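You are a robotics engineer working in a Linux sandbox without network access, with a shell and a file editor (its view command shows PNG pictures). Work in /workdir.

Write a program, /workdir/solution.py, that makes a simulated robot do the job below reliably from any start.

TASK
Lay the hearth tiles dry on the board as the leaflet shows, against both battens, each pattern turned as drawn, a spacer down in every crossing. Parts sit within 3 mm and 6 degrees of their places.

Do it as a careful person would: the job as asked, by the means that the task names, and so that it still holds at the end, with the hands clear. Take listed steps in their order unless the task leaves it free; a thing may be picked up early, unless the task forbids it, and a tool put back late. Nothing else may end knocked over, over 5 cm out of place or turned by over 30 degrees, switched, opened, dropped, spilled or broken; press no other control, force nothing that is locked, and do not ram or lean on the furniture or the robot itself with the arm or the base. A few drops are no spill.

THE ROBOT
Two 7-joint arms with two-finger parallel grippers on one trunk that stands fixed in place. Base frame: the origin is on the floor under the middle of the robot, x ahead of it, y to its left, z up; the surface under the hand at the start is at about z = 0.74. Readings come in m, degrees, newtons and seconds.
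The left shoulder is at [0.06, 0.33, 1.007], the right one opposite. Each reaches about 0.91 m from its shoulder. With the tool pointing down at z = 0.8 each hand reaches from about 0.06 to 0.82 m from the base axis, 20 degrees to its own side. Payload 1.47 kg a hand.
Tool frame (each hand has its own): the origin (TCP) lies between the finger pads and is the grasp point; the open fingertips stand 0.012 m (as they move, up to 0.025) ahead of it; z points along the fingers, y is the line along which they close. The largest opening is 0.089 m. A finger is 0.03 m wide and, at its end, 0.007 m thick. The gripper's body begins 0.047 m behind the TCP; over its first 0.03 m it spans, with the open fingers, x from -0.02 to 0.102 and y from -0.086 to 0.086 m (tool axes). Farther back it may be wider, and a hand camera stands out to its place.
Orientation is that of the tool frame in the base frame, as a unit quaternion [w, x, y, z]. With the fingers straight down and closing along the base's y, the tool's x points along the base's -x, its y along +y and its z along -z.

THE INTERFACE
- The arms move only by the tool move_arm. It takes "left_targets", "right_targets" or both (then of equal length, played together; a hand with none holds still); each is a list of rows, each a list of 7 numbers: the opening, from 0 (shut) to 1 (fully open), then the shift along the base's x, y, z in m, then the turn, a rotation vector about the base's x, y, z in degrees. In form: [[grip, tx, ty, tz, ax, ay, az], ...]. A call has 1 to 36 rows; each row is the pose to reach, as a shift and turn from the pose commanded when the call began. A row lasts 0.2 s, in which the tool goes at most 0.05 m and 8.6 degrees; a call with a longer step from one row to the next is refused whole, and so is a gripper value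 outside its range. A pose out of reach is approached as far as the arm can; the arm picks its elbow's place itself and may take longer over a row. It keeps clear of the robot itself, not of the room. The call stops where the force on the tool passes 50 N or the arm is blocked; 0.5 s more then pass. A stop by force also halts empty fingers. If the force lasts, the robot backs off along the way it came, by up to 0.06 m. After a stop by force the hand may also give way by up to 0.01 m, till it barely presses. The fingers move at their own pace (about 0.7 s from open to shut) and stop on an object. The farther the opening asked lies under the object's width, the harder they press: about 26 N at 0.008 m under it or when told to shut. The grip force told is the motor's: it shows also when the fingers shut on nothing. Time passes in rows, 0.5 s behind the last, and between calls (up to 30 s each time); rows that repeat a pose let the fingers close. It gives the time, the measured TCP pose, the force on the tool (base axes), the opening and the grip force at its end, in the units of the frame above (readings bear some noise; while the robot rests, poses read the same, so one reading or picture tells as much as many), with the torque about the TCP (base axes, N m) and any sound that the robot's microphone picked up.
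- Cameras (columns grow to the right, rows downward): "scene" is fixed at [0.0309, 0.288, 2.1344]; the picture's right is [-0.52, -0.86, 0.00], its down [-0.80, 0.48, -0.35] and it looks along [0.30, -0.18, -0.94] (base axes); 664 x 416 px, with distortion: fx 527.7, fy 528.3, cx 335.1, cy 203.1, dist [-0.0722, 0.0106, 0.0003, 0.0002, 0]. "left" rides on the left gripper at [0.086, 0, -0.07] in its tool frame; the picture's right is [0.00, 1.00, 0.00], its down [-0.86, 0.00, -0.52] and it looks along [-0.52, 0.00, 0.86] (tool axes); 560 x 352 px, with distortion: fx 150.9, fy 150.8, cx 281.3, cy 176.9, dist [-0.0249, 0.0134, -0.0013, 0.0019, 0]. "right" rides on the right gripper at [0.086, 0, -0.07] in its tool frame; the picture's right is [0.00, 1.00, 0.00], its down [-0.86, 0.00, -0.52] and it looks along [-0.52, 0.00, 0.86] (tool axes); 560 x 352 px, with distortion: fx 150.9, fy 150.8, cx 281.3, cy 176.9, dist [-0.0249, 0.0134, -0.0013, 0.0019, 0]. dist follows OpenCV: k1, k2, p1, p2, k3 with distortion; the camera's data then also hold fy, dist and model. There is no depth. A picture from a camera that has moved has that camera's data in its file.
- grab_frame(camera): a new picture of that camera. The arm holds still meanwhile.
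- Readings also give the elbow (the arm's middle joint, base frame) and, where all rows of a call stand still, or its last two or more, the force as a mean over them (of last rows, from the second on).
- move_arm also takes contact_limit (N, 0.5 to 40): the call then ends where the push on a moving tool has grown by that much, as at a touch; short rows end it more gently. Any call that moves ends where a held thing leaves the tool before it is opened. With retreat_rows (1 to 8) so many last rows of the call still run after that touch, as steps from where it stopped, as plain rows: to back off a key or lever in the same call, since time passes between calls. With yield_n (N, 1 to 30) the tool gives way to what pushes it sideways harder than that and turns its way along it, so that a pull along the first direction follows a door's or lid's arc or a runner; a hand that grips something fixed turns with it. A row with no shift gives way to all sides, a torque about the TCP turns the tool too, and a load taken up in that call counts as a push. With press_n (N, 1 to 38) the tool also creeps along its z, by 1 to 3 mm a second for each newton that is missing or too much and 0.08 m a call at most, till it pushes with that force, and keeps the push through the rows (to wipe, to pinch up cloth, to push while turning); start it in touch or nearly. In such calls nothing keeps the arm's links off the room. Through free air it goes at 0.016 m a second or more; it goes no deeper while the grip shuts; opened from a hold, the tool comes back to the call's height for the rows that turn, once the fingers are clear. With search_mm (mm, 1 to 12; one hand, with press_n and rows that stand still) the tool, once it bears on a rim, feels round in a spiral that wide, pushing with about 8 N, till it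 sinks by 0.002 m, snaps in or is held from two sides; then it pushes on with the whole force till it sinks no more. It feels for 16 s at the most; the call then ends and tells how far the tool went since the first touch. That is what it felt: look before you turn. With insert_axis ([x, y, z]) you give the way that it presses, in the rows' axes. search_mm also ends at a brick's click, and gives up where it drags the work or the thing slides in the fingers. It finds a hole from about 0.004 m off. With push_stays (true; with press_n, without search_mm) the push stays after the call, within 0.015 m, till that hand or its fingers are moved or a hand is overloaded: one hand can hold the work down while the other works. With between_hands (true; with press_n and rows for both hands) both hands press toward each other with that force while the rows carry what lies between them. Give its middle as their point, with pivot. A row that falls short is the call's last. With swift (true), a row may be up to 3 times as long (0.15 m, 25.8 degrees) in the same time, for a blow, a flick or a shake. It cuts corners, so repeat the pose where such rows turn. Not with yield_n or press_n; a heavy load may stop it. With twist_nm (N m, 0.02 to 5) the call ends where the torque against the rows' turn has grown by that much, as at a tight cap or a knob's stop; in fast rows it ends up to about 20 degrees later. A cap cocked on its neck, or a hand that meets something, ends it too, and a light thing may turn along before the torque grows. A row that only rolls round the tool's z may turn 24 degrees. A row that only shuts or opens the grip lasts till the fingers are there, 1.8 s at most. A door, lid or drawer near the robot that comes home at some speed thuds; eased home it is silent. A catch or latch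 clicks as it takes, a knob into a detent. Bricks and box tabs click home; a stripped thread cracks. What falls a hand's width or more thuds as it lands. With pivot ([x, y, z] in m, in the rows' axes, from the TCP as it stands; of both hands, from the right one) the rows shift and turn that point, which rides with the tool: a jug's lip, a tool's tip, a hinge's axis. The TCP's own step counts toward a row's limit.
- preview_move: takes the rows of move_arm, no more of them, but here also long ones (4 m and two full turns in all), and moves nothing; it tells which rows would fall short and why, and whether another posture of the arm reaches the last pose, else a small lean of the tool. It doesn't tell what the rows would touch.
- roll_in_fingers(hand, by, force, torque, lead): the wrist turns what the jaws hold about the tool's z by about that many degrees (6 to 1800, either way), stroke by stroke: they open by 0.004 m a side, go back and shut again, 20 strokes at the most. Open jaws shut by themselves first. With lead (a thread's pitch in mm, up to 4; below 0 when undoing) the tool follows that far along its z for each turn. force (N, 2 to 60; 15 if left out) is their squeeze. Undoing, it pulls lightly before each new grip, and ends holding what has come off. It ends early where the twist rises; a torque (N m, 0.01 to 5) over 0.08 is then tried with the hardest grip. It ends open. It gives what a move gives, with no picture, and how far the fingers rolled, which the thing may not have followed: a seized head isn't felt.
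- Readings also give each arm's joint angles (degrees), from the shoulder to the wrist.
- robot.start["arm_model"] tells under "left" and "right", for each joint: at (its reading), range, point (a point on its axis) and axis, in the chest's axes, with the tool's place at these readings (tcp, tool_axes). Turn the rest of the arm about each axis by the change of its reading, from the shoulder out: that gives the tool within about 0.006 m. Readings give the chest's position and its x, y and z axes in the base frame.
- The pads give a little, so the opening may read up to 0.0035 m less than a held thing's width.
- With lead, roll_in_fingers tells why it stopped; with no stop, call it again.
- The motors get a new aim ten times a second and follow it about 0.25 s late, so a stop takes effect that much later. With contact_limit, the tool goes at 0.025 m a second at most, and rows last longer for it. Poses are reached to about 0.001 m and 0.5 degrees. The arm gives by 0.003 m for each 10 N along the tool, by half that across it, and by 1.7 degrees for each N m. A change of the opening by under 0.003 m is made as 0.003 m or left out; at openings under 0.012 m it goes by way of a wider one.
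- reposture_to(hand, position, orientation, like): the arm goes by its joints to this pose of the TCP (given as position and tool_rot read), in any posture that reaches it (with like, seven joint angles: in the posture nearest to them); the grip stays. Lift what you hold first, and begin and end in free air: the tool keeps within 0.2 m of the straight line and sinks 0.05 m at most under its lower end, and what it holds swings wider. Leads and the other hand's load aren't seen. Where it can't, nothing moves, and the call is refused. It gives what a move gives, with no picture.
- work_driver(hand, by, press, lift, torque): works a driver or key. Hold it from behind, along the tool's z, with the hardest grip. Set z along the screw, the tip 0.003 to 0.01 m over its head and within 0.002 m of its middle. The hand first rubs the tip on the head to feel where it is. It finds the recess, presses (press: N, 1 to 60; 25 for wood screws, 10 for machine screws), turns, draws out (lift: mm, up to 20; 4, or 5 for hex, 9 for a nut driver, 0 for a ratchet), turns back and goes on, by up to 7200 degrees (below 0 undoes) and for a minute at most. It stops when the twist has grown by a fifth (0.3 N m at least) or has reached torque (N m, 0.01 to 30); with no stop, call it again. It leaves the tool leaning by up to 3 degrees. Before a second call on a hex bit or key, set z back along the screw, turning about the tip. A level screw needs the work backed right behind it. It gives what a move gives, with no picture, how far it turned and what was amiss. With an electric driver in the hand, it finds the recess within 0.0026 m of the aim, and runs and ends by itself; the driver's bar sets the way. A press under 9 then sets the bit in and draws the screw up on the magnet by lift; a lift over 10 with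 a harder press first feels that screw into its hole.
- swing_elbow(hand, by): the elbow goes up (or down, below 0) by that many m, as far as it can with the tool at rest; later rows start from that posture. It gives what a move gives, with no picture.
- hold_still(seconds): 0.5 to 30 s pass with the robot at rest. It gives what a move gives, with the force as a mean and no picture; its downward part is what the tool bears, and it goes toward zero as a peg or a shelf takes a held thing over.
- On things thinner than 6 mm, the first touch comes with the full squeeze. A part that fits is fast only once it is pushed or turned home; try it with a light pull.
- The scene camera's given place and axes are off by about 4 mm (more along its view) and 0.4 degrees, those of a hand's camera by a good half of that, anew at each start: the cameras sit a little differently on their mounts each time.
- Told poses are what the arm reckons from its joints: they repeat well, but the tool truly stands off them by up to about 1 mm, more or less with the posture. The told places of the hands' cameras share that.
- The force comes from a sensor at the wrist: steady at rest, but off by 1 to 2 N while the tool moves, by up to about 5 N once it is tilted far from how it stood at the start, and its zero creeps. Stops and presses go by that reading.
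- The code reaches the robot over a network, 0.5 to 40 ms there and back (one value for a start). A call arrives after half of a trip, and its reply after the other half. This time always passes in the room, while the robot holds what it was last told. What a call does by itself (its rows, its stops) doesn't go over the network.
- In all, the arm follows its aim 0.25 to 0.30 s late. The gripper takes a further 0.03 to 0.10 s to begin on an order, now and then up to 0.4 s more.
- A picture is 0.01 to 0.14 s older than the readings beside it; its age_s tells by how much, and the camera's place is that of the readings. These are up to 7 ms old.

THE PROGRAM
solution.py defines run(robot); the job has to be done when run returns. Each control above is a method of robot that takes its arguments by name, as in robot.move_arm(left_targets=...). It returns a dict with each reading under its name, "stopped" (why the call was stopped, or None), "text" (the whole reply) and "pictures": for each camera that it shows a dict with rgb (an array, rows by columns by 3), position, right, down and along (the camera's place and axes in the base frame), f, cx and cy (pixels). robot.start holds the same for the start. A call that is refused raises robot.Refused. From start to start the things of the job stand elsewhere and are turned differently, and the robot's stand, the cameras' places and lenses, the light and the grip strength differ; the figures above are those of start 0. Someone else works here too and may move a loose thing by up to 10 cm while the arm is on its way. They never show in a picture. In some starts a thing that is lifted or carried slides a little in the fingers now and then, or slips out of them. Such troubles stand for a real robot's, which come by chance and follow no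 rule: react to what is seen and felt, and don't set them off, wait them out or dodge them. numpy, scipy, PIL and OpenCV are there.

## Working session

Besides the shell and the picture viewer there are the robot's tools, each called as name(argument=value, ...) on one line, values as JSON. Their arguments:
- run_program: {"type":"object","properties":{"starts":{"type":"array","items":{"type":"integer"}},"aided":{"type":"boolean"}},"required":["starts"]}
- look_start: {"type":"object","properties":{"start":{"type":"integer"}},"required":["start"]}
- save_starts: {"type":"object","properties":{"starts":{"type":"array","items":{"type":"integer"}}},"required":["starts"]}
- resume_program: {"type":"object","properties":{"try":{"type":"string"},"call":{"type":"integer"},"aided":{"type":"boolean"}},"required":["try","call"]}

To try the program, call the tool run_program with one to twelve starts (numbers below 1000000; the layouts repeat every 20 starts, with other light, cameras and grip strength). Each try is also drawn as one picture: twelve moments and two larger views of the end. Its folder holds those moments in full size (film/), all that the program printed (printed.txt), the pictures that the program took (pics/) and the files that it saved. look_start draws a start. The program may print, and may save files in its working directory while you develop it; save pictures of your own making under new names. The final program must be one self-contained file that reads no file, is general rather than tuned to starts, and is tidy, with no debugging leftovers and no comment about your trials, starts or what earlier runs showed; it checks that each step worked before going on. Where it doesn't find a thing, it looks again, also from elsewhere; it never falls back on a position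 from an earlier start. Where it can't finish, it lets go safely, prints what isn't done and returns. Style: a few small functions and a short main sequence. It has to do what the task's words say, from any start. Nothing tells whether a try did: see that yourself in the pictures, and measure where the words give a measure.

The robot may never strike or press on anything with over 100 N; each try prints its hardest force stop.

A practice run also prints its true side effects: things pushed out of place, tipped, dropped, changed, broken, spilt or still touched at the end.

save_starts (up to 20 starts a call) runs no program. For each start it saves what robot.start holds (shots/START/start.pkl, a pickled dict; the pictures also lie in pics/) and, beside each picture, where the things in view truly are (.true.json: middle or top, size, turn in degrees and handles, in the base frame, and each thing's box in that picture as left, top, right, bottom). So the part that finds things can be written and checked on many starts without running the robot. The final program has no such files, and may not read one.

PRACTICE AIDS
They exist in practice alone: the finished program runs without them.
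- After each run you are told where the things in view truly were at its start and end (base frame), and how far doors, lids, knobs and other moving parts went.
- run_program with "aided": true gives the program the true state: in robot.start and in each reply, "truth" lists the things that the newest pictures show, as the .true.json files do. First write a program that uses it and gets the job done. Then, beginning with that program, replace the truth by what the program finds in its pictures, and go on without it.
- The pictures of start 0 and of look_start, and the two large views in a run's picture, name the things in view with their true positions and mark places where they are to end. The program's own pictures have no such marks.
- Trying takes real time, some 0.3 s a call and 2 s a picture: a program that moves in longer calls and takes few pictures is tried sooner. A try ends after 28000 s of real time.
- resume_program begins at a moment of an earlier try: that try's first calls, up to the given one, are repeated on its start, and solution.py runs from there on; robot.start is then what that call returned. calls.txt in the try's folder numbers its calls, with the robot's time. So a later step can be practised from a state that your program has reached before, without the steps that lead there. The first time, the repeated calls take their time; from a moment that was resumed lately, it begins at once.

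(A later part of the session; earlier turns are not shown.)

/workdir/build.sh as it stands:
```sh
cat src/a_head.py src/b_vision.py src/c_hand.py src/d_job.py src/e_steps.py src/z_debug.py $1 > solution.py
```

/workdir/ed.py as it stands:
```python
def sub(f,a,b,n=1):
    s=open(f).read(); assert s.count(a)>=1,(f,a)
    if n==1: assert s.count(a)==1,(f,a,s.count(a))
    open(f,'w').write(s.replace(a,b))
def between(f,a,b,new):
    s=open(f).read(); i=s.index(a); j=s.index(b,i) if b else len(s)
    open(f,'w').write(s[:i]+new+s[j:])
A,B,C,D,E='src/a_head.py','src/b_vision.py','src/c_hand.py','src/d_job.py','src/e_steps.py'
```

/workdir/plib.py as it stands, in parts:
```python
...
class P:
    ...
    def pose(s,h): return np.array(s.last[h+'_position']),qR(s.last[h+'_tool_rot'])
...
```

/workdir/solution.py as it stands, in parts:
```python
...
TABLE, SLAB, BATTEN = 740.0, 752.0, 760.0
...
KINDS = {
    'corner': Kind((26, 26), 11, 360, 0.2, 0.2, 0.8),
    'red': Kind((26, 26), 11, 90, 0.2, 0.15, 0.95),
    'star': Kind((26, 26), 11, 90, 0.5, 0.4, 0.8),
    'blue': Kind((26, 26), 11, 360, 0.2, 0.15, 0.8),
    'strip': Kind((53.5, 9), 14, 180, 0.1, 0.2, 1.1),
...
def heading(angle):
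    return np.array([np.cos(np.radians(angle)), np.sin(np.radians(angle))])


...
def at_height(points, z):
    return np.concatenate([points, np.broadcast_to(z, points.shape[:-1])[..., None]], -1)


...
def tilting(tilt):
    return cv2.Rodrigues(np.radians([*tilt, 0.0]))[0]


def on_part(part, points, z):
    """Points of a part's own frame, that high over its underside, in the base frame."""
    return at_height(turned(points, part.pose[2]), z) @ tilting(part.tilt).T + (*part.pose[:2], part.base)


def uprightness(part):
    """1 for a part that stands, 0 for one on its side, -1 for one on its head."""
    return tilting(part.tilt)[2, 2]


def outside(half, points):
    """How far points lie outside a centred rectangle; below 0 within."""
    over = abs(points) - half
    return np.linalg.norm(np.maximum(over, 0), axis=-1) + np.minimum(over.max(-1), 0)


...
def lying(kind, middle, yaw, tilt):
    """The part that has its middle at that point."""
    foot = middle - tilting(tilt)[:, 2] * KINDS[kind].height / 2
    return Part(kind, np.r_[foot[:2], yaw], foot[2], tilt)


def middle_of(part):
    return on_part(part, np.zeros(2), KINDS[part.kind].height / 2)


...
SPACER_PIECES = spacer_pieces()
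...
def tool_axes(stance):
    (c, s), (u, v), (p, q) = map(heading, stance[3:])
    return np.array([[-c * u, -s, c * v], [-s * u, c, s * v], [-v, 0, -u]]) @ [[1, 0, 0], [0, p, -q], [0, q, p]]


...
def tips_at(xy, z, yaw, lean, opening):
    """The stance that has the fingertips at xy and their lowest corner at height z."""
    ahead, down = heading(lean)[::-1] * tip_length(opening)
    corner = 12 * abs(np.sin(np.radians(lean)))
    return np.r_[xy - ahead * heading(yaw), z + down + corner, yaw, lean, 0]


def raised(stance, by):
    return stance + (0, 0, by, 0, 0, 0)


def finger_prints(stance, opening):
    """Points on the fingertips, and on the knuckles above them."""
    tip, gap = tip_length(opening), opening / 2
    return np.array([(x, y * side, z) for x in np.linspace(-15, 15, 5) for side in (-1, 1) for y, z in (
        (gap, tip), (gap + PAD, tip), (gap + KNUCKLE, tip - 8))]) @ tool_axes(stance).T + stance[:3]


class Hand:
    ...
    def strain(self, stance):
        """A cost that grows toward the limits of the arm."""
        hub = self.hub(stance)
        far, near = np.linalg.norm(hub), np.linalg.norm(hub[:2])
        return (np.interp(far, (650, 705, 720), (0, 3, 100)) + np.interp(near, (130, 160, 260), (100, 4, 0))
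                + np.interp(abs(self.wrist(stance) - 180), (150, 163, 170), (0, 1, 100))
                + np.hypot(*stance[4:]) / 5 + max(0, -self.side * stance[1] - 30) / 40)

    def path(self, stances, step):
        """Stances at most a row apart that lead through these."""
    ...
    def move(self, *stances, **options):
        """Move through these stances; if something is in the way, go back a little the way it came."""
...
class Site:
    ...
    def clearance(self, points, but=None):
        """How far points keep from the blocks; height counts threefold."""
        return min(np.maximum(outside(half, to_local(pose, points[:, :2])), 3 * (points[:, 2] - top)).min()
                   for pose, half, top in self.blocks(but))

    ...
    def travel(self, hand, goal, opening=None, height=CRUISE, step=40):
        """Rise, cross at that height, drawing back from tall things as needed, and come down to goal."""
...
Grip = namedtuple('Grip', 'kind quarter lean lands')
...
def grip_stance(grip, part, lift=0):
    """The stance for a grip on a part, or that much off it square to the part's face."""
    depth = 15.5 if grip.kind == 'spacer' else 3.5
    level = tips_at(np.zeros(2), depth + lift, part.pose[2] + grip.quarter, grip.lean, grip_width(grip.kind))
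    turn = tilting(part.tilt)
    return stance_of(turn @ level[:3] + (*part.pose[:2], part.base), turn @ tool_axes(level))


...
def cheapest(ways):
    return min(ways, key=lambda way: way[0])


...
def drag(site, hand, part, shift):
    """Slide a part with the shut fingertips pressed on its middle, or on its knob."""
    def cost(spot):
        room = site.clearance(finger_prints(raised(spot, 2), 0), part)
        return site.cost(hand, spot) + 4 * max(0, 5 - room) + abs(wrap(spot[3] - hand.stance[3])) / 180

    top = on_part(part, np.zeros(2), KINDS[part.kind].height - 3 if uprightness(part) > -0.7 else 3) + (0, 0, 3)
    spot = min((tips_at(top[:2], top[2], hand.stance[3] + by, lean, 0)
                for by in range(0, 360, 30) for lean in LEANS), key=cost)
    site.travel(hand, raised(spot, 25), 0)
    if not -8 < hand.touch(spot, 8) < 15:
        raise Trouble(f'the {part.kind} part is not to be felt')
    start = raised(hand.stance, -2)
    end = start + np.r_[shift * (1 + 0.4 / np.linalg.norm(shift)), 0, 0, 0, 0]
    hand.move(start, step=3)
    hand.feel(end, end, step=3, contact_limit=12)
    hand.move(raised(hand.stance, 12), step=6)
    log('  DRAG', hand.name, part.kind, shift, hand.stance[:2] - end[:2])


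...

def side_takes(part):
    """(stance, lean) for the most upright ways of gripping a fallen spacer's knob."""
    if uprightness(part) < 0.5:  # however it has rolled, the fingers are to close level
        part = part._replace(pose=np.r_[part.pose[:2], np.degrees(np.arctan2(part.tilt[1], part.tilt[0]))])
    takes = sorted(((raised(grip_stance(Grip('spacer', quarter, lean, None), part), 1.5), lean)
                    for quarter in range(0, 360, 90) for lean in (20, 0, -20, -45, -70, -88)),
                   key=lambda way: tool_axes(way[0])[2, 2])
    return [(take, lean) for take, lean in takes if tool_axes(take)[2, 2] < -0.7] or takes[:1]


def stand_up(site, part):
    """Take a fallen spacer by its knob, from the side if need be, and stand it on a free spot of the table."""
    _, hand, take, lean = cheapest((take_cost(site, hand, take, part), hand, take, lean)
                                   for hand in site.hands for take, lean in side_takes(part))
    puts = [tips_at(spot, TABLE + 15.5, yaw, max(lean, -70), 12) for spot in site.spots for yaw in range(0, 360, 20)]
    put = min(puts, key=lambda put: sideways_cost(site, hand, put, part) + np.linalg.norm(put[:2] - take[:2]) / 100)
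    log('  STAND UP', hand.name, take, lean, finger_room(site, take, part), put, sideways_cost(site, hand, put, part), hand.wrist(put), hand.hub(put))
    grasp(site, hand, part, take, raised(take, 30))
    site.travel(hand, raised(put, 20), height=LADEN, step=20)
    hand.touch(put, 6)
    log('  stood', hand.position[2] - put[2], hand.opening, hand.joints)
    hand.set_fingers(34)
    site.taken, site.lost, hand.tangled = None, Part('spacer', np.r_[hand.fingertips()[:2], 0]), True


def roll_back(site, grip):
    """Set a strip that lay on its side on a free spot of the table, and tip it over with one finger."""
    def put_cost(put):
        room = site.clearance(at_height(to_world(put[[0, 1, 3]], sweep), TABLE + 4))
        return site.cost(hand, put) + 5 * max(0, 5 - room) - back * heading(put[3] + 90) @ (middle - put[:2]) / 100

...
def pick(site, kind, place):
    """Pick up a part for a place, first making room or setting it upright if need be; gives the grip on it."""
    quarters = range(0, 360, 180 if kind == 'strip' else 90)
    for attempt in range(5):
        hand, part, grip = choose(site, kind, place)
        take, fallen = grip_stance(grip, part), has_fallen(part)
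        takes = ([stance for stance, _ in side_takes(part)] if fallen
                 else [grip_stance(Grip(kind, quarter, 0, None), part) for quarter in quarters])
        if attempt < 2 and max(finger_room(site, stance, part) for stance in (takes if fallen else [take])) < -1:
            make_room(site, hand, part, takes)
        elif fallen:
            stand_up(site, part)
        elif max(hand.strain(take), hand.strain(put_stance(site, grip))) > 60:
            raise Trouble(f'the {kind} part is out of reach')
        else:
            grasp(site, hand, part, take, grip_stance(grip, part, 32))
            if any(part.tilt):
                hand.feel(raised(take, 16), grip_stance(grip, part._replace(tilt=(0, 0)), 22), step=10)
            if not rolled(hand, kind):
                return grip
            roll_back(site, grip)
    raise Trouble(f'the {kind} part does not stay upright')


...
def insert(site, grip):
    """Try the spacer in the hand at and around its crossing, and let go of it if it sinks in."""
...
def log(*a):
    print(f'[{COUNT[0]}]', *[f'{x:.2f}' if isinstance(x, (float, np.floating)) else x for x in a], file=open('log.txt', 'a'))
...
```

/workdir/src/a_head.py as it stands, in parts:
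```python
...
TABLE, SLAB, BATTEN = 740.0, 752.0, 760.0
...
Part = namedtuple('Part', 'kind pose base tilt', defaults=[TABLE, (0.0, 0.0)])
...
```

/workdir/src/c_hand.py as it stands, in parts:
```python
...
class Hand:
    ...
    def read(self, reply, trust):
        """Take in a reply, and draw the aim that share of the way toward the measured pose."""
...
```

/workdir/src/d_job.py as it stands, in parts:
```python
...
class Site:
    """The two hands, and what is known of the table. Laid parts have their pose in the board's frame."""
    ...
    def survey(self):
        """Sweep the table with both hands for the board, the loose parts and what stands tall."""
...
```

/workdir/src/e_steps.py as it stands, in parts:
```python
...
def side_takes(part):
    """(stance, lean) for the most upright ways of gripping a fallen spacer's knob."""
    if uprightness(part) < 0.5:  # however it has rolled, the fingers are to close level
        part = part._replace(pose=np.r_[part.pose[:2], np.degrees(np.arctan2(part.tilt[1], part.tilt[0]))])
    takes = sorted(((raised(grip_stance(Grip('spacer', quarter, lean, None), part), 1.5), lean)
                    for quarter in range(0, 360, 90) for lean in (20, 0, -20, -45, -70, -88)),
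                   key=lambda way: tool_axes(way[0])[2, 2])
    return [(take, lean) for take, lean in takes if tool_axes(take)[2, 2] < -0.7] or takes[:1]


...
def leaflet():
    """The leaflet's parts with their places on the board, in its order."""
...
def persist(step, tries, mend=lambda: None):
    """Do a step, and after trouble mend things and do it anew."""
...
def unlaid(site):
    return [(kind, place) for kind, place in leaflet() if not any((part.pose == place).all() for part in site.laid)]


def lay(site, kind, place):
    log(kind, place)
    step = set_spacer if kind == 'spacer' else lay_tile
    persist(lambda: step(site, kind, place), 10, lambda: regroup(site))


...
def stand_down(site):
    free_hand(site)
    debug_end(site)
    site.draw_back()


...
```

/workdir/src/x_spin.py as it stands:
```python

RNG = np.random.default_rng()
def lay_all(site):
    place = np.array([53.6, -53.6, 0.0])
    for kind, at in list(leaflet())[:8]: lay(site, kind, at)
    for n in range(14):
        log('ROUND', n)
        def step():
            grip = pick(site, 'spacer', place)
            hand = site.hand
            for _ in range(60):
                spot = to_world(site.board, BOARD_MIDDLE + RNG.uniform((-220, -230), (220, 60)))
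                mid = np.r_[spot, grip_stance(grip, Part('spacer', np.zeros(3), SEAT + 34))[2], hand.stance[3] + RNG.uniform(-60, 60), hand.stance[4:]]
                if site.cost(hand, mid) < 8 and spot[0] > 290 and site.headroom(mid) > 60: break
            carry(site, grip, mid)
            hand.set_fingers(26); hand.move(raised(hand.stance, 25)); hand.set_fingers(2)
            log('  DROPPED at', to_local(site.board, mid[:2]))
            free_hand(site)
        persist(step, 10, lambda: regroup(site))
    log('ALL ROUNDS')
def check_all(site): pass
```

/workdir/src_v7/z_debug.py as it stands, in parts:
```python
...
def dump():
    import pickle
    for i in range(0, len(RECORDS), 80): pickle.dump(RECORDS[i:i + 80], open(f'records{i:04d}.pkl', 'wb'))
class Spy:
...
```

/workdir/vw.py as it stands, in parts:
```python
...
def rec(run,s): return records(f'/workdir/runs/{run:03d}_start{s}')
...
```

```bash
cd /workdir && for s in 85 88 84; do echo == $s; sed -n '/ROUND 0/,$p' runs/059*$s/log.txt | grep -v "CHECK\|LAID\|SEATED\|insert 0\|survey\|gauge\|  board \|choice\|crossing\|residuals\|find_board\|ROUND\|UNFOLD" | cut -c1-120 | sed 's/ \[\]$//; s/  */ /g'; done
```

```text
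== 85
[314] DROPPED at [ -44.04 -281.6 ]
[320] lies [(0.11, [294.0, 24.0, 751.0], -8, 1)]
[327] DROPPED at [ -69.19 -267. ]
[338] lies [(0.08, [327.0, 43.0, 749.0], 79, 106)]
[338] STAND UP left [348.05 39.39 770.98 170.44 17.73 -0. ] -88 7.93 [366.02 173.25 775.5 240. -70. 0. ] 2
[345] stood 1.50 12.00 [20.9, 40.2, 40.8, 129.2, -69.2, 100.0, 172.9]
[360] lies [(0.12, [376.0, 191.0, 752.0], 59, 3)]
[367] DROPPED at [ 207.49 -169.4 ]
[374] lies [(0.24, [386.0, -240.0, 762.0], 353, 98)]
[374] STAND UP right [ 370.86 -251.09 786.88 37.03 9.57 -0. ] -88 23.36 [ 462.02 -424.75 775.5 240. -70
[380] STOP stopped in row 3 (right hand): the held thing left the tool; the commanded pose is now the measured one
[380] grip 1.90
[381] TROUBLE the spacer part is not in the grip
[388] lies [(0.07, [401.0, -248.0, 762.0], 288, 107)]
[388] STAND UP left [ 380.18 -255.61 783.69 20.45 18.58 -0. ] -88 9.79 [ 455.64 -388.6 775.5 140. -70. 
[395] SHORT left [-75.34 133.4 22.8 ] [55.7, 49.2, 17.5, 72.1, -35.9, 64.2, -74.8]
[397] stood 7.20 12.00 [72.5, 70.7, -8.0, 72.0, 31.8, -25.1, -13.8]
[405] SHORT left [-10.48 47.19 -0.3 ] [55.4, 74.9, 26.3, 23.3, -25.4, 84.1, -37.1]
[413] SHORT left [-60.62 37.03 0.1 ] [55.3, 76.5, 29.9, 20.6, -29.0, 85.4, -49.8]
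[417] SHORT left [-16.55 49.14 11.8 ] [47.4, 69.6, 7.9, 29.5, -7.4, 80.7, 14.5]
[426] lies [(0.07, [456.0, -382.0, 752.0], 34, 1)]
[431] SHORT left [-93.19 56.7 -0.7 ] [55.5, 76.2, 28.5, 21.1, -27.9, 85.2, -65.6]
[440] lies [(0.05, [455.0, -382.0, 753.0], 37, 2)]
[445] SHORT left [-40.45 52.1 -0.1 ] [62.4, 74.5, 18.0, 23.1, -17.6, 83.4, 12.6]
[451] SHORT left [-5.71 1.8 -0.1 ] [60.0, 64.8, 18.8, 41.6, -17.8, 75.8, 66.8]
[454] SHORT left [-85.03 60.64 -0.2 ] [60.9, 75.8, 30.4, 22.0, -29.4, 85.2, -53.8]
[458] SHORT left [-63.57 103.04 20.7 ] [52.4, 72.5, 9.9, 22.7, -9.7, 85.1, -7.8]
[459] TROUBLE the spacer part is not to be seen where it was
[492] DROPPED at [249.56 -88.33]
[498] lies [(0.06, [528.0, -305.0, 749.0], 5, 107)]
[504] lies [(0.09, [528.0, -305.0, 749.0], 2, 108)]
[508] SHORT right [ 1.7 -1.3 2.2] [-16.6, 18.4, 19.6, 129.9, -11.5, 33.1, 4.7]
[510] SHORT right [-2.3 1.95 -3.03] [-16.8, 17.0, 20.4, 130.3, -10.3, 34.4, 3.7]
[511] DRAG right spacer [-8. 13.86] [ 0.21 -0.2 ]
[518] lies [(0.09, [518.0, -278.0, 749.0], 4, 110)]
[518] STAND UP right [ 519.83 -300.83 769.61 94.15 21.86 0. ] -88 2.62 [ 554.02 -422.75 775.5 240. -70.
[524] stood 1.30 12.00 [-45.6, 69.0, 8.1, 83.2, -115.1, -72.2, 30.6]
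[533] lies [(0.1, [564.0, -404.0, 751.0], -26, 1)]
[541] DROPPED at [ 108.75 -188.18]
[547] lies [(0.09, [388.0, -126.0, 765.0], 19, 3)]
[555] DROPPED at [165.71 -63.96]
[561] lies [(0.11, [485.0, -165.0, 772.0], 272, 108)]
[561] STAND UP right [ 462.58 -166.43 792.47 4.8 20.26 -0. ] -88 10.40 [ 554.02 -422.75 775.5 240. -70
[566] stood 2.80 12.00 [-7.3, 44.4, -31.9, 115.1, 89.5, 92.0, -155.3]
[575] lies [(0.11, [560.0, -412.0, 751.0], 49, 3)]
[583] DROPPED at [ 191.4 -183.8]
[589] lies [(0.08, [393.0, -209.0, 765.0], 59, 1)]
[596] DROPPED at [ -79.06 -244.27]
[604] lies [(0.08, [364.0, 101.0, 748.0], 185, 109)]
[612] lies [(0.09, [364.0, 101.0, 748.0], 185, 108)]
[612] STAND UP left [361.89 123.27 768.96 -84.19 19.76 0. ] -88 1.23 [366.02 173.25 775.5 240. -70. 0. ] 2
[620] stood 2.50 12.00 [18.9, 40.7, 42.9, 129.4, -69.7, 100.8, 173.0]
[635] lies [(0.12, [372.0, 188.0, 752.0], 67, 2)]
[643] DROPPED at [ 234.19 -216.12]
[649] lies [(0.08, [314.0, -268.0, 749.0], 113, 111)]
[655] lies [(0.08, [314.0, -268.0, 748.0], 113, 109)]
[655] STAND UP right [ 335.5 -259.49 768.99 -157.83 20.97 -0. ] -88 0.98 [ 554.02 -422.75 775.5 240. -70.
[662] stood 2.80 12.00 [-12.1, 42.7, -26.4, 115.0, 86.9, 88.7, -155.0]
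[671] lies [(0.11, [561.0, -410.0, 751.0], 67, 2)]
[679] DROPPED at [ 26.47 -177.52]
[685] lies [(0.08, [397.0, -44.0, 765.0], 67, 1)]
[692] DROPPED at [ 300.97 -216.88]
[698] lies [(0.16, [342.0, -330.0, 748.0], 272, 112)]
[705] SHORT left [-2.5 -1.2 1.5] [57.1, 54.4, 14.6, 72.0, -18.4, 43.5, 16.8]
[707] SHORT left [ 2.02 1.62 -3.14] [56.8, 53.7, 14.6, 71.8, -18.3, 44.8, 16.2]
[708] DRAG left spacer [16. 0.] [ 0.28 -0.08]
[715] lies [(0.14, [361.0, -329.0, 749.0], 273, 114)]
[719] SHORT left [-2.4 -1.2 1.8] [56.2, 56.3, 14.4, 68.5, -17.6, 45.0, 14.3]
[721] SHORT left [ 2.5 1.46 -3.35] [55.9, 55.7, 14.4, 68.0, -17.5, 46.3, 13.7]
[722] DRAG left spacer [16. 0.] [ 0.06 -0.4 ]
[729] lies [(0.13, [382.0, -329.0, 749.0], 279, 110)]
[729] STAND UP left [ 358.78 -332.58 768.52 9.52 22.5 -0. ] -88 -0.80 [313.96 -30. 775.5 0. -70. 
[730] SHORT left [-119.38 47.98 25.68] [60.1, 46.5, 20.4, 74.6, -16.4, 65.2, 5.9]
[731] TROUBLE the left hand fell short
[739] lies [(0.1, [382.0, -329.0, 749.0], 279, 110)]
[739] STAND UP left [ 358.79 -332.56 769.14 9.49 22.25 -0. ] -88 -0.58 [313.96 -30. 775.5 0. -70. 
[740] SHORT left [-59.79 59.36 25.46] [51.1, 48.5, 26.7, 73.5, -22.4, 65.0, -5.0]
[741] TROUBLE the left hand fell short
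[749] lies [(0.12, [382.0, -329.0, 749.0], 278, 109)]
[749] STAND UP left [ 359.33 -332.31 769.84 9.13 20.83 0. ] -88 -0.54 [313.96 -30. 775.5 0. -70. 
[750] SHORT left [-51.03 57.81 24.56] [51.7, 49.9, 25.9, 70.6, -22.4, 66.8, -16.9]
[751] TROUBLE the left hand fell short
[759] lies [(0.11, [382.0, -329.0, 749.0], 368, 108)]
[759] STAND UP left [ 359.29 -331.82 770.12 8.42 20.15 -0. ] -88 -0.43 [313.96 -30. 775.5 0. -70. 
[760] SHORT left [-54.69 57.62 24.38] [51.3, 49.3, 26.4, 71.9, -22.6, 66.0, -12.4]
[761] TROUBLE the left hand fell short
[769] lies [(0.1, [382.0, -329.0, 749.0], 278, 109)]
[769] STAND UP left [ 359.21 -332.08 769.75 8.65 20.75 0. ] -88 -0.52 [313.96 -30. 775.5 0. -70. 
[770] SHORT left [-42.91 55.88 24.55] [50.3, 52.0, 28.8, 68.1, -26.0, 68.8, -24.5]
[771] TROUBLE the left hand fell short
[779] lies [(0.13, [382.0, -329.0, 749.0], 277, 111)]
[786] DRAG right spacer [13.86 8. ] [-1.01 0.79]
[793] lies [(0.07, [378.0, -330.0, 750.0], 272, 108)]
[793] STAND UP left [ 354.99 -330.22 770.57 1.43 20.29 -0. ] -88 0.34 [313.96 -30. 775.5 0. -70. 0
[796] SHORT left [-0.99 55.82 31.43] [56.2, 46.4, 19.4, 75.9, -37.7, 60.3, -85.4]
[797] TROUBLE the left hand fell short
[805] lies [(0.13, [379.0, -329.0, 749.0], 274, 114)]
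[810] DRAG left spacer [15.45 4.14] [ 0.23 -0.07]
[817] lies [(0.12, [393.0, -330.0, 749.0], 269, 111)]
[822] DRAG left spacer [15.45 4.14] [-0.1 -0.22]
[829] lies [(0.09, [401.0, -334.0, 749.0], 263, 110)]
[829] STAND UP left [ 377.83 -331.32 769.05 -6.85 22.16 -0. ] -88 -1.71 [313.96 -30. 775.5 0. -70. 
[830] SHORT left [-43.63 49.12 24.05] [55.1, 55.8, 22.7, 58.9, -23.7, 73.4, -34.1]
[831] TROUBLE the left hand fell short
[839] lies [(0.09, [401.0, -334.0, 750.0], 262, 108)]
[846] DRAG right spacer [11.31 11.31] [-0.05 0.15]
[853] lies [(0.12, [397.0, -333.0, 750.0], 256, 103)]
[853] STAND UP right [ 377.25 -328.24 772.45 -13.41 15.19 0. ] -88 2.92 [ 554.02 -422.75 775.5 240. -70.
[858] stood 3.40 12.00 [-10.5, 42.8, -28.1, 115.3, 87.8, 89.2, -155.0]
[867] lies [(0.11, [560.0, -412.0, 751.0], -32, 3)]
[875] DROPPED at [146.71 -43.89]
[881] lies [(0.07, [533.0, -161.0, 776.0], 74, 1)]
[889] DROPPED at [-52.65 -59.35]
[897] lies [(0.08, [517.0, 53.0, 752.0], -3, 5)]
[905] DROPPED at [ -29.5 -257.68]
== 88
[331] DROPPED at [ 103.84 -251.59]
[337] lies [(0.11, [436.0, 69.0, 752.0], 12, 2)]
[342] DRAG left spacer [-40. 0.] [-0.07 -0.11]
[349] lies [(0.17, [439.0, 71.0, 752.0], 7, 1)]
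[355] lies [(0.14, [439.0, 71.0, 752.0], -86, 4)]
[361] lies [(0.19, [439.0, 71.0, 752.0], 5, 2)]
[367] lies [(0.2, [438.0, 71.0, 752.0], 3, 2)]
[373] lies [(0.09, [435.0, 190.0, 749.0], 74, 108)]
[379] lies [(0.07, [435.0, 190.0, 749.0], 76, 109)]
[379] STAND UP left [457.28 184.51 769.65 166.52 20.58 0. ] -88 3.06 [432.02 466.75 775.5 120. -70. 0. ] 1
[384] stood 1.10 12.00 [-11.0, 42.8, -42.4, 126.1, 79.0, 100.6, -167.3]
[393] lies [(0.09, [441.0, 452.0, 752.0], 35, 1)]
[400] DROPPED at [ 20.62 -126.68]
[406] lies [(0.08, [578.0, 176.0, 765.0], 50, 1)]
[413] DROPPED at [ 12.55 -65.35]
[419] lies [(0.08, [640.0, 209.0, 769.0], 224, 99)]
[419] STAND UP left [640.59 228.59 793.31 -90.72 11.38 -0. ] -88 19.31 [701.48 306.2 775.5 160. -70. 0. ] 
[422] STOP stopped in row 2 (left hand): the held thing left the tool; the commanded pose is now the measured one
[422] grip 2.10
[423] TROUBLE the spacer part is not in the grip
[424] SHORT left [3.4 2.71 5.3 ] [23.0, 33.0, -20.0, 98.2, 28.3, 51.9, 77.8]
[431] lies [(0.06, [653.0, 211.0, 769.0], 139, 109)]
[431] STAND UP left [ 663.96 231.63 789.44 -118.15 21.03 -0. ] -88 8.95 [701.48 306.2 775.5 160. -70. 0
[436] stood 1.60 12.40 [5.8, 61.0, -18.9, 110.5, -29.4, -68.7, 20.4]
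[438] STOP stopped in row 1 (left hand): the arm was blocked; the commanded pose is now the measured one
[447] lies [(0.08, [715.0, 300.0, 752.0], 54, 2)]
[457] DROPPED at [ 211.82 -102.97]
[463] lies [(0.08, [603.0, -16.0, 776.0], 12, 1)]
[470] DROPPED at [ 323.9 -211.77]
[476] lies [(0.13, [485.0, -91.0, 749.0], 230, 102)]
[476] STAND UP right [479.61 -71.7 772.38 -75.64 13.82 -0. ] -88 3.45 [ 584.02 -106.75 775.5 240. -70. 
[481] STOP stopped in row 3 (right hand): the held thing left the tool; the commanded pose is now the measured one
[481] grip 2.10
[482] TROUBLE the spacer part is not in the grip
[483] SHORT right [-0.53 2.06 2.3 ] [28.6, 19.6, 8.4, 116.6, -20.2, 51.1, -53.6]
[490] lies [(0.08, [493.0, -89.0, 749.0], 202, 107)]
[490] STAND UP right [487.44 -67.89 770.17 -75.21 18.92 -0. ] -88 5.12 [ 584.02 -106.75 775.5 240. -70. 
[495] stood 1.30 12.00 [-17.7, 37.8, 27.3, 123.6, 114.4, 45.1, -167.2]
[504] lies [(0.11, [594.0, -91.0, 752.0], -30, 2)]
[513] DROPPED at [ 75.27 -241.36]
[519] lies [(0.1, [491.0, 120.0, 756.0], 88, 58)]
[519] STAND UP left [497.83 120.65 789.28 178.18 -11.85 -0.81] -70 28.64 [432.02 466.75 775.5 120. -70. 0. ] 
[524] stood -0.20 12.00 [54.8, -85.9, -113.6, 132.1, -22.5, 48.1, -99.6]
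[533] lies [(0.08, [444.0, 444.0, 752.0], 34, 1)]
[540] DROPPED at [ 134.01 -111.92]
[546] lies [(0.1, [556.0, 59.0, 762.0], 216, 109)]
[546] STAND UP left [544.49 77.99 782.46 -58.35 20.87 -0. ] -88 5.40 [432.02 466.75 775.5 120. -70. 0. ] 1
[552] stood 1.70 12.00 [-49.0, 61.6, -6.6, 103.2, -114.4, -81.4, 12.3]
[561] lies [(0.09, [440.0, 451.0, 752.0], 29, 1)]
[568] DROPPED at [ 249.79 -157.34]
[576] lies [(0.09, [543.0, -52.0, 753.0], 81, 4)]
[584] DROPPED at [ -9.77 -320.34]
[590] lies [(0.08, [426.0, 189.0, 749.0], 85, 111)]
[590] STAND UP left [448.79 186.32 768.5 172.74 22.76 -0. ] -88 -0.92 [432.02 466.75 775.5 120. -70. 0. ] 
[595] stood 1.10 12.00 [-17.9, 39.4, -34.9, 126.0, 75.8, 95.7, -166.7]
[604] lies [(0.09, [441.0, 453.0, 752.0], 30, 1)]
[611] DROPPED at [ 235.96 -139.56]
[617] lies [(0.08, [567.0, -39.0, 765.0], 51, 0)]
[624] DROPPED at [ 171.77 -283.13]
[630] lies [(0.09, [399.0, -46.0, 750.0], 292, 110)]
[636] lies [(0.13, [399.0, -46.0, 748.0], 286, 112)]
[641] DRAG left spacer [16. 0.] [0.01 0.23]
[648] lies [(0.13, [408.0, -38.0, 748.0], 296, 115)]
[653] DRAG left spacer [16. 0.] [-0.38 0.13]
[660] lies [(0.12, [422.0, -34.0, 748.0], 298, 114)]
[660] STAND UP left [400.1 -45.37 766.32 26.6 26.22 -0. ] -88 -8.06 [486.02 -75.25 775.5 120. -70. 0. ] 
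[662] TROUBLE the fingers met something beside the spacer part
[669] lies [(0.11, [422.0, -35.0, 749.0], 384, 106)]
[669] STAND UP left [402.62 -44.54 770.82 26.44 18.14 -0. ] -88 6.22 [486.02 -75.25 775.5 120. -70. 0. ] 2
[674] stood 3.60 12.00 [-30.3, 101.9, 72.8, 133.3, 3.2, -47.2, -103.8]
[683] lies [(0.08, [492.0, -88.0, 752.0], -61, 2)]
[690] DROPPED at [ 289.18 -199. ]
[696] lies [(0.08, [507.0, -93.0, 752.0], -20, 1)]
[703] DROPPED at [ 312.09 -111.7 ]
[709] lies [(0.08, [596.0, -117.0, 752.0], 59, 1)]
[716] DROPPED at [ 304.72 -144.14]
== 84
[340] DROPPED at [142.48 -38.62]
[346] lies [(0.07, [640.0, -95.0, 776.0], 62, 2)]
[353] DROPPED at [ 213.32 -193.93]
[359] lies [(0.07, [492.0, -174.0, 765.0], 11, 1)]
[366] DROPPED at [ 145.25 -273.72]
[372] lies [(0.08, [392.0, -110.0, 750.0], 317, 104)]
[377] DRAG right spacer [18.38 18.38] [-13.82 -13.5 ]
[384] lies [(0.08, [398.0, -108.0, 749.0], 312, 105)]
[389] DRAG right spacer [25.11 6.73] [-0.44 0.19]
[396] lies [(0.07, [399.0, -102.0, 749.0], 327, 108)]
[396] STAND UP right [ 387.1 -121.31 770.46 57.89 19.9 -0. ] -88 -3.87 [ 472.02 -354.75 775.5 240. -70
[403] stood 0.90 11.90 [97.4, -74.9, -132.9, 110.6, -153.2, -40.4, 42.6]
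[412] lies [(0.09, [482.0, -338.0, 751.0], 61, 2)]
[419] DROPPED at [ 169.97 -207.29]
[425] lies [(0.07, [476.0, -130.0, 765.0], 33, 2)]
[432] DROPPED at [ 293.31 -103.62]
[438] lies [(0.08, [591.0, -244.0, 752.0], 38, 1)]
[445] DROPPED at [ -3.64 -65.97]
[453] lies [(0.71, [568.0, 229.0, 742.0], 168, 121)]
[459] lies [(1.0, [513.0, -37.0, 744.0], 0, 0)]
[465] lies [(0.7, [601.0, 162.0, 781.0], 257, 125)]
[471] lies [(0.38, [566.0, 214.0, 749.0], 297, 104)]
[477] lies [(0.08, [566.0, 214.0, 749.0], 292, 107)]
[477] STAND UP left [545.41 206.19 770.73 21.97 18.85 -0. ] -88 2.88 [633.64 167.4 775.5 140. -70. 0. ] 2
[484] stood 2.00 11.90 [-1.6, 34.2, 7.9, 124.0, 137.9, 50.1, -168.3]
[493] lies [(0.09, [650.0, 155.0, 751.0], -35, 1)]
[500] DROPPED at [ 170.56 -100.02]
[506] lies [(0.07, [581.0, -125.0, 776.0], 19, 0)]
[515] DROPPED at [ -84.46 -216.03]
[521] lies [(0.09, [454.0, 122.0, 752.0], -17, 4)]
[530] DROPPED at [-89.34 -54.71]
[536] lies [(0.12, [637.0, 192.0, 749.0], 254, 111)]
[542] lies [(0.13, [637.0, 192.0, 748.0], 258, 113)]
[547] DRAG left spacer [16. 0.] [-0.15 -0.02]
[554] lies [(0.09, [654.0, 194.0, 749.0], 264, 106)]
[554] STAND UP right [626.06 198.21 767.34 -9.58 35.79 0. ] -70 -5.02 [ 472.02 -354.75 775.5 240. -70. 
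[562] stood -1.80 11.90 [-47.7, 29.5, 14.3, 136.7, 77.4, 65.2, -163.4]
[571] lies [(0.09, [486.0, -331.0, 752.0], 60, 0)]
[578] DROPPED at [ 191.89 -290.36]
[584] lies [(0.14, [365.0, -167.0, 748.0], 318, 107)]
[589] DRAG right spacer [26. 0.] [-0.13 -0.35]
[596] lies [(0.11, [367.0, -169.0, 749.0], 56, 110)]
[601] DRAG right spacer [16. 0.] [-0.14 -0.4 ]
[608] lies [(0.14, [365.0, -170.0, 748.0], 332, 107)]
[608] STAND UP right [ 354.6 -190.18 769.63 62.71 19.25 0. ] -88 -7.80 [ 472.02 -354.75 775.5 240. -70
[615] stood 1.50 11.90 [98.0, -73.9, -133.7, 110.8, -151.8, -40.6, 41.7]
[624] lies [(0.1, [482.0, -338.0, 752.0], 61, 2)]
[631] DROPPED at [ -52.15 -293.93]
[637] lies [(0.13, [348.0, 77.0, 748.0], 279, 112)]
[644] DRAG left spacer [16. 0.] [-1.89 -3.09]
[651] lies [(0.09, [350.0, 77.0, 749.0], 279, 106)]
[651] STAND UP left [328.17 73.34 770.52 10.76 18.03 -0. ] -88 6.46 [442.02 265.25 775.5 240. -70. 0. ] 2
[656] STOP stopped in row 28 (left hand): the held thing left the tool; the commanded pose is now the measured one
[656] TROUBLE a part slipped from the left hand
[657] STOP stopped in row 2 (left hand): the arm was blocked; the commanded pose is now the measured one
[667] lies [(0.13, [450.0, 378.0, 743.0], 176, 121)]
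[673] lies [(0.17, [448.0, 377.0, 748.0], 12, 106)]
[673] STAND UP left [452.38 355.26 769.5 100.45 18.07 0. ] -88 3.40 [442.02 265.25 775.5 240. -70. 0. ] 2
[679] STOP stopped in row 18 (left hand): the arm was blocked (hand on something outside); the commanded pose is now the
[679] stood 6.50 11.90 [56.7, 56.8, -8.8, 115.4, 116.7, -66.4, -10.9]
[681] SHORT left [ 25.18 -35.16 -38.51] [139.0, 60.2, -112.4, 174.4, 115.0, 35.5, -74.0]
[691] lies [(0.1, [454.0, 275.0, 751.0], 57, 2)]
[699] DROPPED at [ 46.72 -162.44]
[705] lies [(0.1, [510.0, -6.0, 765.0], 101, 2)]
[715] DROPPED at [ 275.77 -278.34]
[721] lies [(0.08, [413.0, -239.0, 752.0], 45, 3)]
[728] DROPPED at [276.82 -91.29]
```

```bash
cd /workdir && awk -F'[][]' '$2>=325 && $2<=380' runs/059*88/log.txt | cut -c1-200; echo; awk -F'[][]' '$2>=431 && $2<=447' runs/059*88/log.txt | cut -c1-250; echo;  awk -F'[][]' '$2>=650 && $2<=692' runs/059*84/log.txt | cut -c1-250; sed -n '655,657p;678,682p' runs/059*84/calls.txt | cut -c1-300
```

```text
[331]   DROPPED at [ 103.84 -251.59]
[331] ROUND 1
[337]   lies [(0.11, [436.0, 69.0, 752.0], 12, 2)] []
[337]   choice left 42.45 [436.15  69.01 780.04 102.14  -0.    -0.  ] -9.68
[342]   DRAG left spacer [-40.   0.] [-0.07 -0.11]
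[349]   lies [(0.17, [439.0, 71.0, 752.0], 7, 1)] []
[355]   lies [(0.14, [439.0, 71.0, 752.0], -86, 4)] []
[361]   lies [(0.19, [439.0, 71.0, 752.0], 5, 2)] []
[367]   lies [(0.2, [438.0, 71.0, 752.0], 3, 2)] []
[373]   lies [(0.09, [435.0, 190.0, 749.0], 74, 108)] []
[379]   lies [(0.07, [435.0, 190.0, 749.0], 76, 109)] []
[379]   choice left 163.73 [ 461.01  183.62  739.97   76.8    -0.86 -108.59] -52.79
[379]   STAND UP left [457.28 184.51 769.65 166.52  20.58   0.  ] -88 3.06 [432.02 466.75 775.5  120.   -70.     0.  ] 19.16 99.82 [ 255.97  337.76 -147.02]

[431]   lies [(0.06, [653.0, 211.0, 769.0], 139, 109)] []
[431]   choice left 164.95 [668.54 234.69 759.92 -29.8   13.85 108.17] -13.98
[431]   STAND UP left [ 663.96  231.63  789.44 -118.15   21.03   -0.  ] -88 8.95 [701.48 306.2  775.5  160.   -70.     0.  ] 21.25 162.13 [ 423.38   55.58 -147.02]
[436]   stood 1.60 12.40 [5.8, 61.0, -18.9, 110.5, -29.4, -68.7, 20.4]
[438] STOP stopped in row 1 (left hand): the arm was blocked; the commanded pose is now the measured one
[440]   UNFOLD left [-41.9, 37.8, 37.2, 126.4, -29.6, -40.5, -9.5]
[447]   lies [(0.08, [715.0, 300.0, 752.0], 54, 2)] []
[447]   choice left 2.24 [714.98 300.8  780.4  -36.19  -0.    -0.  ] 46.36

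[651]   lies [(0.09, [350.0, 77.0, 749.0], 279, 106)] []
[651]   choice left 64.53 [ 323.17   72.39  741.04  -78.8    -1.53 -106.04] -53.20
[651]   STAND UP left [328.17  73.34 770.52  10.76  18.03  -0.  ] -88 6.46 [442.02 265.25 775.5  240.   -70.     0.  ] 20.53 249.62 [ 265.97 -265.76 -147.02]
[656] STOP stopped in row 28 (left hand): the held thing left the tool; the commanded pose is now the measured one
[656] TROUBLE a part slipped from the left hand
[657] STOP stopped in row 2 (left hand): the arm was blocked; the commanded pose is now the measured one
[659]   UNFOLD left [-86.3, -50.9, 122.5, 117.7, 146.2, -53.9, -52.1]
[667]   lies [(0.13, [450.0, 378.0, 743.0], 176, 121)] []
[673]   lies [(0.17, [448.0, 377.0, 748.0], 12, 106)] []
[673]   choice left 65.44 [ 453.3   350.27  740.02 -169.94   -1.35  106.07] -56.09
[673]   STAND UP left [452.38 355.26 769.5  100.45  18.07   0.  ] -88 3.40 [442.02 265.25 775.5  240.   -70.     0.  ] 20.53 249.62 [ 265.97 -265.76 -147.02]
[679] STOP stopped in row 18 (left hand): the arm was blocked (hand on something outside); the commanded pose is now the measured one
[679]   stood 6.50 11.90 [56.7, 56.8, -8.8, 115.4, 116.7, -66.4, -10.9]
[681]   SHORT left [ 25.18 -35.16 -38.51] [139.0, 60.2, -112.4, 174.4, 115.0, 35.5, -74.0]
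[683]   UNFOLD left [135.2, 41.4, -159.2, 145.8, 14.3, 74.3, -152.7]
[691]   lies [(0.1, [454.0, 275.0, 751.0], 57, 2)] []
[691]   choice left 3.57 [453.2  274.6  779.15  56.84  -0.    -0.  ] 31.47
655 1276.6 s move_arm
656 1282.6 s move_arm
657 1283.5 s move_arm
678 1332.3 s move_arm
679 1336.4 s move_arm
680 1338.0 s move_arm
681 1342.2 s move_arm
682 1344.8 s move_arm
```

```bash
cd /workdir && cat > /tmp/e3.py <<'EOF'
from ed import *
between(E,'def side_takes(part):','def stand_up(','''def side_takes(part):
    """(stance, lean) for each way of gripping a fallen spacer's knob from about above; none if it is on its head."""
    ground = max(TABLE, min(on_part(part, piece[:, :2], piece[:, 2])[:, 2].min() for piece in SPACER_PIECES))
    on_side = tilting(part.tilt)[2, 2] < 0.5
    if on_side:  # however it has rolled, the fingers are to close level
        part = part._replace(pose=np.r_[part.pose[:2], np.degrees(np.arctan2(part.tilt[1], part.tilt[0]))])
    takes = [(grip_stance(Grip('spacer', quarter, lean, None), part), lean)
             for quarter in range(0, 360, 90) for lean in (20, 0, -20, -45, -70, -88)]
    return [(raised(take, max(-3 if on_side else 1.5, ground + 1.4 - finger_prints(take, 22)[:, 2].min())), lean)
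            for take, lean in takes if tool_axes(take)[2, 2] < -0.8]


def topple(site, part):
    """Tip over a spacer that stands on its head, toward where there is room."""
    def stance(yaw, ahead):
        return tips_at(middle[:2] + ahead * heading(yaw + 90), middle[2] + 6, yaw, 0, 0)

    def cost(hand, yaw):
        fall = middle + at_height(np.outer((15, 30, 45), heading(yaw + 90)), -8)
        room = min(site.clearance(finger_prints(stance(yaw, -28), 0), part), site.clearance(fall, part) - 10)
        return site.cost(hand, stance(yaw, 0)) + 3 * max(0, 5 - room)

    middle = middle_of(part)
    _, hand, yaw = cheapest((cost(hand, yaw), hand, yaw) for hand in site.hands for yaw in range(0, 360, 20))
    log('  TOPPLE', hand.name, yaw, _)
    site.travel(hand, raised(stance(yaw, -28), 20), 0)
    hand.move(stance(yaw, -28), stance(yaw, 5), step=4, contact_limit=5)


''')
sub(E,'''    top = on_part(part, np.zeros(2), KINDS[part.kind].height - 3 if uprightness(part) > -0.7 else 3) + (0, 0, 3)
''','''    top = on_part(part, np.zeros(2), KINDS[part.kind].height - 3) + (0, 0, 3)
''')
between(A,'def uprightness(part):','def outside(half','')
sub(E,'''        if attempt < 2 and max(finger_room''','''        if not takes:
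            topple(site, part)
        elif attempt < 2 and max(finger_room''')
sub(C,'''+ np.hypot(*stance[4:]) / 5 + max(0, -self.side * stance[1] - 30) / 40)''','''+ np.interp(-self.side * stance[1], (30, 230, 330), (0, 5, 40)) + np.hypot(*stance[4:]) / 5)''')
EOF
PYTHONPATH=. python /tmp/e3.py; sh build.sh; cat > /tmp/t.py <<'EOF'
import sys; sys.path.insert(0,'/workdir')
from solution import *
for tilt in (10,30,45,59,61,74,90,97,103,108,113,120,125,134,150,179,253):
    rows=[]
    for way in range(0,360,37):
        for yaw in range(0,90,9):
            p=lying('spacer',np.array([400,0,749.]),yaw,tilt*heading(way))
            low=min(on_part(p, q[:, :2], q[:, 2])[:, 2].min() for q in SPACER_PIECES); p=p._replace(base=p.base+740-low)
            T=side_takes(p)
            rows.append((len(T),max([abs(tool_axes(t)[2,1]) for t,_ in T],default=0),min([finger_prints(t,22)[:,2].min() for t,_ in T],default=0), middle_of(p)[2]))
    r=np.array(rows); print(tilt,r.min(0),r.max(0),[(l,round(t[2],1)) for t,l in T][:4])
EOF
python /tmp/t.py; cat src/x_resume.py; sed -n '478,483p' runs/059_start93/calls.txt
```

```text
10 [ 12.     0.12 753.84 754.28] [ 13.     0.17 755.14 754.72] [(20, np.float64(784.8)), (0, np.float64(783.7)), (-20, np.float64(787.7)), (-45, np.float64(787.7))]
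30 [  9.     0.35 748.17 755.5 ] [ 11.     0.5  751.58 756.78] [(0, np.float64(782.4)), (-20, np.float64(788.8)), (-45, np.float64(791.8)), (20, np.float64(786.0))]
45 [  3.     0.   749.68 755.19] [  6.     0.58 757.3  757.  ] [(-20, np.float64(785.8)), (-45, np.float64(791.0)), (-70, np.float64(790.3)), (20, np.float64(785.8))]
59 [  0.     0.     0.   753.97] [  3.     0.6  758.3  756.16] [(-45, np.float64(787.1)), (-70, np.float64(788.5)), (-88, np.float64(786.1))]
61 [  3.     0.   751.43 753.72] [  3.     0.   753.67 755.96] [(-45, np.float64(782.6)), (-70, np.float64(784.6)), (-88, np.float64(782.5))]
74 [  3.     0.   745.02 751.79] [  3.     0.   747.44 754.2 ] [(-45, np.float64(776.3)), (-70, np.float64(780.2)), (-88, np.float64(779.7))]
90 [  2.     0.   743.18 750.8 ] [  2.     0.   743.43 751.05] [(-70, np.float64(771.9)), (-88, np.float64(773.5))]
97 [  2.     0.   741.4  750.47] [  2.     0.   741.4  750.67] [(-70, np.float64(770.4)), (-88, np.float64(771.1))]
103 [  2.     0.   741.4  750.07] [  2.     0.   741.4  751.19] [(-70, np.float64(770.5)), (-88, np.float64(769.4))]
108 [  1.     0.   741.4  749.84] [  1.     0.   741.4  752.09] [(-88, np.float64(770.0))]
113 [  1.    0.  741.4 750.6] [  1.     0.   741.4  752.89] [(-88, np.float64(770.4))]
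120 [  1.    0.  741.4 751.7] [  1.     0.   741.4  753.85] [(-88, np.float64(770.5))]
125 [  0.     0.     0.   752.37] [  0.     0.     0.   754.41] []
134 [  0.     0.     0.   753.35] [  0.     0.     0.   755.13] []
150 [  0.     0.     0.   754.26] [  0.    0.    0.  755.5] []
179 [  0.    0.    0.  753.1] [  0.     0.     0.   753.15] []
253 [  1.     0.   741.4  749.92] [  1.     0.   741.4  751.92] [(-88, np.float64(769.9))]


def run(robot):
    try:
        site = Site(Spy(robot))
        for hand, (mount, rise) in zip(site.hands, [([-3.4722, 1.6051, 4.8424, 0.2723, -0.0345, -0.0195], 0.6), ([2.3023, 0.1061, -4.8277, 0.4575, 0.3158, 0.0081], 1.1)]):
            hand.mount, hand.rise = np.array(mount), rise
            hand.read(robot.start, 1)
        site.spots = [np.array(p) for p in [[462.0, 214.0], [484.0, 130.0], [578.0, -234.0], [374.0, -258.0], [456.0, -374.0], [278.0, -292.0], [318.0, 174.0], [608.0, 266.0], [622.0, -330.0], [358.0, 266.0], [478.0, -228.0], [588.0, 158.0], [262.0, -70.0], [272.0, 56.0], [398.0, 168.0], [278.0, -136.0], [278.0, 8.0], [282.0, -180.0], [400.0, -318.0], [274.0, 306.0]]]
        site.laid = [Part(kind, place, SEAT if kind == 'spacer' else SLAB) for kind, place in leaflet()]
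        site.survey()
        try:
            check_all(site)
        except Trouble as trouble:
            print('Stopped', trouble, unlaid(site))
        persist(lambda: stand_down(site), 3)
    finally:
        dump()
478 901.6 s move_arm
479 903.0 s move_arm
480 907.0 s move_arm
481 909.5 s move_arm
482 909.5 s grab_frame
483 911.5 s move_arm
```

```bash
cd /workdir && python - <<'EOF'
from ed import *
sub(E,'if tool_axes(take)[2, 2] < -0.8]','if tool_axes(take)[2, 2] < -0.7]')
from vw import *
R=rec(59,93)
r=[x for x in R if x['call']<=481][-1]
print(r['call'], r['hands'], np.array(r['vacant']).tolist())
H=r['hands']
open('src/x_res2.py','w').write(f'''

RNG = np.random.default_rng()
def run(robot):
    try:
        site = Site(Spy(robot))
        for hand, (mount, rise) in zip(site.hands, {[(H[k][0].round(4).tolist(), round(float(H[k][1]),2)) for k in ('right','left')]}):
            hand.mount, hand.rise = np.array(mount), rise
            hand.read(robot.start, 1)
        site.spots = [np.array(p) for p in {np.array(r['vacant']).tolist()}]
        site.laid = [Part(kind, place, SLAB) for kind, place in list(leaflet())[:8]]
        site.survey()
        site.loose = [p for p in site.loose if np.linalg.norm(p.pose[:2] - (377, -100)) > 25]
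        site.lost = Part('spacer', np.array([377., -100, 0]))
        try:
            for kind, place in list(leaflet())[8:11]: lay(site, kind, place)
        except Trouble as trouble:
            print('Stopped', trouble, unlaid(site))
        persist(lambda: stand_down(site), 3)
    finally:
        dump()
''')
EOF
sh build.sh src/x_res2.py; sed -n 1,3p runs/059_start93/calls.txt
```

```text
475 {'right': (array([ 1.37101592, -1.21222767, -5.01744197,  0.05938636, -0.28896172,
        0.13405795]), np.float64(1.0), array([556.928314  , 149.79737233, 270.05650114])), 'left': (array([ 2.43763192, -0.97991824,  0.58996577,  0.06634202, -0.198133  ,
        0.13191225]), np.float64(0.0), array([556.77761731, 148.40993613, 270.08065749]))} [[452.0, 302.0], [472.0, 218.0], [550.0, -164.0], [380.0, -136.0], [368.0, 230.0], [466.0, -236.0], [354.0, -228.0], [630.0, 332.0], [572.0, -248.0], [428.0, 400.0], [454.0, -140.0], [580.0, 218.0], [302.0, 76.0], [302.0, 8.0], [256.0, -92.0], [242.0, 32.0], [230.0, 132.0], [274.0, 162.0], [310.0, 358.0], [304.0, -94.0]]
1 2.5 s reposture_to
2 4.4 s reposture_to
3 6.3 s move_arm
```

resume_program(try="059_start93", call=481)

```text
start 93: the program ran to its end; ended at 1663 s after 431 calls; force stops 0; side effects: hearth spacer1 on the floor; picture: runs/060_start93/film.png
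truly, at the start (base frame, m): tile layout board middle [0.465, 0.04, 0.75], turned -90.0 degrees; black and red corner tile middle [0.453, 0.302, 0.745], turned -94.0 degrees; plain red tile middle [0.367, 0.231, 0.745], turned -4.0 degrees; plain red tile middle [0.352, -0.23, 0.745], turned 47.0 degrees; black and red corner tile middle [0.378, -0.14, 0.745], turned 11.0 degrees; beige star tile middle [0.571, -0.249, 0.745], turned 72.0 degrees; blue half rosette tile middle [0.581, 0.218, 0.745], turned -73.0 degrees; blue half rosette tile middle [0.453, -0.141, 0.745], turned -176.0 degrees; beige star tile middle [0.428, 0.399, 0.745], turned -153.0 degrees; black and red corner tile middle [0.472, 0.219, 0.745], turned -91.0 degrees; plain red tile middle [0.63, 0.332, 0.745], turned 21.0 degrees; plain red tile middle [0.464, -0.237, 0.745], turned -34.0 degrees; black and red corner tile middle [0.55, -0.168, 0.745], turned -163.0 degrees; green tile spacer middle [0.273, 0.161, 0.753], turned -79.0 degrees; green tile spacer middle [0.302, 0.076, 0.753], turned -114.0 degrees; green tile spacer middle [0.3, 0.006, 0.753], turned 153.0 degrees
truly, at the end (base frame, m): tile layout board middle [0.465, 0.04, 0.75], turned -90.0 degrees; black and red corner tile middle [0.453, 0.302, 0.745], turned -94.0 degrees; plain red tile middle [0.531, 0.067, 0.758], turned 0.0 degrees; plain red tile middle [0.282, -0.258, 0.745], turned 47.0 degrees; black and red corner tile middle [0.378, -0.14, 0.745], turned 11.0 degrees; beige star tile middle [0.476, -0.044, 0.758], turned 90.0 degrees; blue half rosette tile middle [0.476, 0.067, 0.758], turned -90.0 degrees; blue half rosette tile middle [0.475, 0.012, 0.758], turned 90.0 degrees; beige star tile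 middle [0.477, 0.122, 0.758], turned 180.0 degrees; black and red corner tile middle [0.531, 0.122, 0.758], turned -90.0 degrees; plain red tile middle [0.63, 0.332, 0.745], turned 21.0 degrees; plain red tile middle [0.531, 0.012, 0.758], turned 0.0 degrees; black and red corner tile middle [0.531, -0.043, 0.758], turned -180.0 degrees; green tile spacer middle [0.273, 0.161, 0.753], turned -79.0 degrees; green tile spacer middle [0.504, 0.095, 0.768], turned 180.0 degrees; green tile spacer middle [0.229, 0.132, 0.753], turned 106.0 degrees
```

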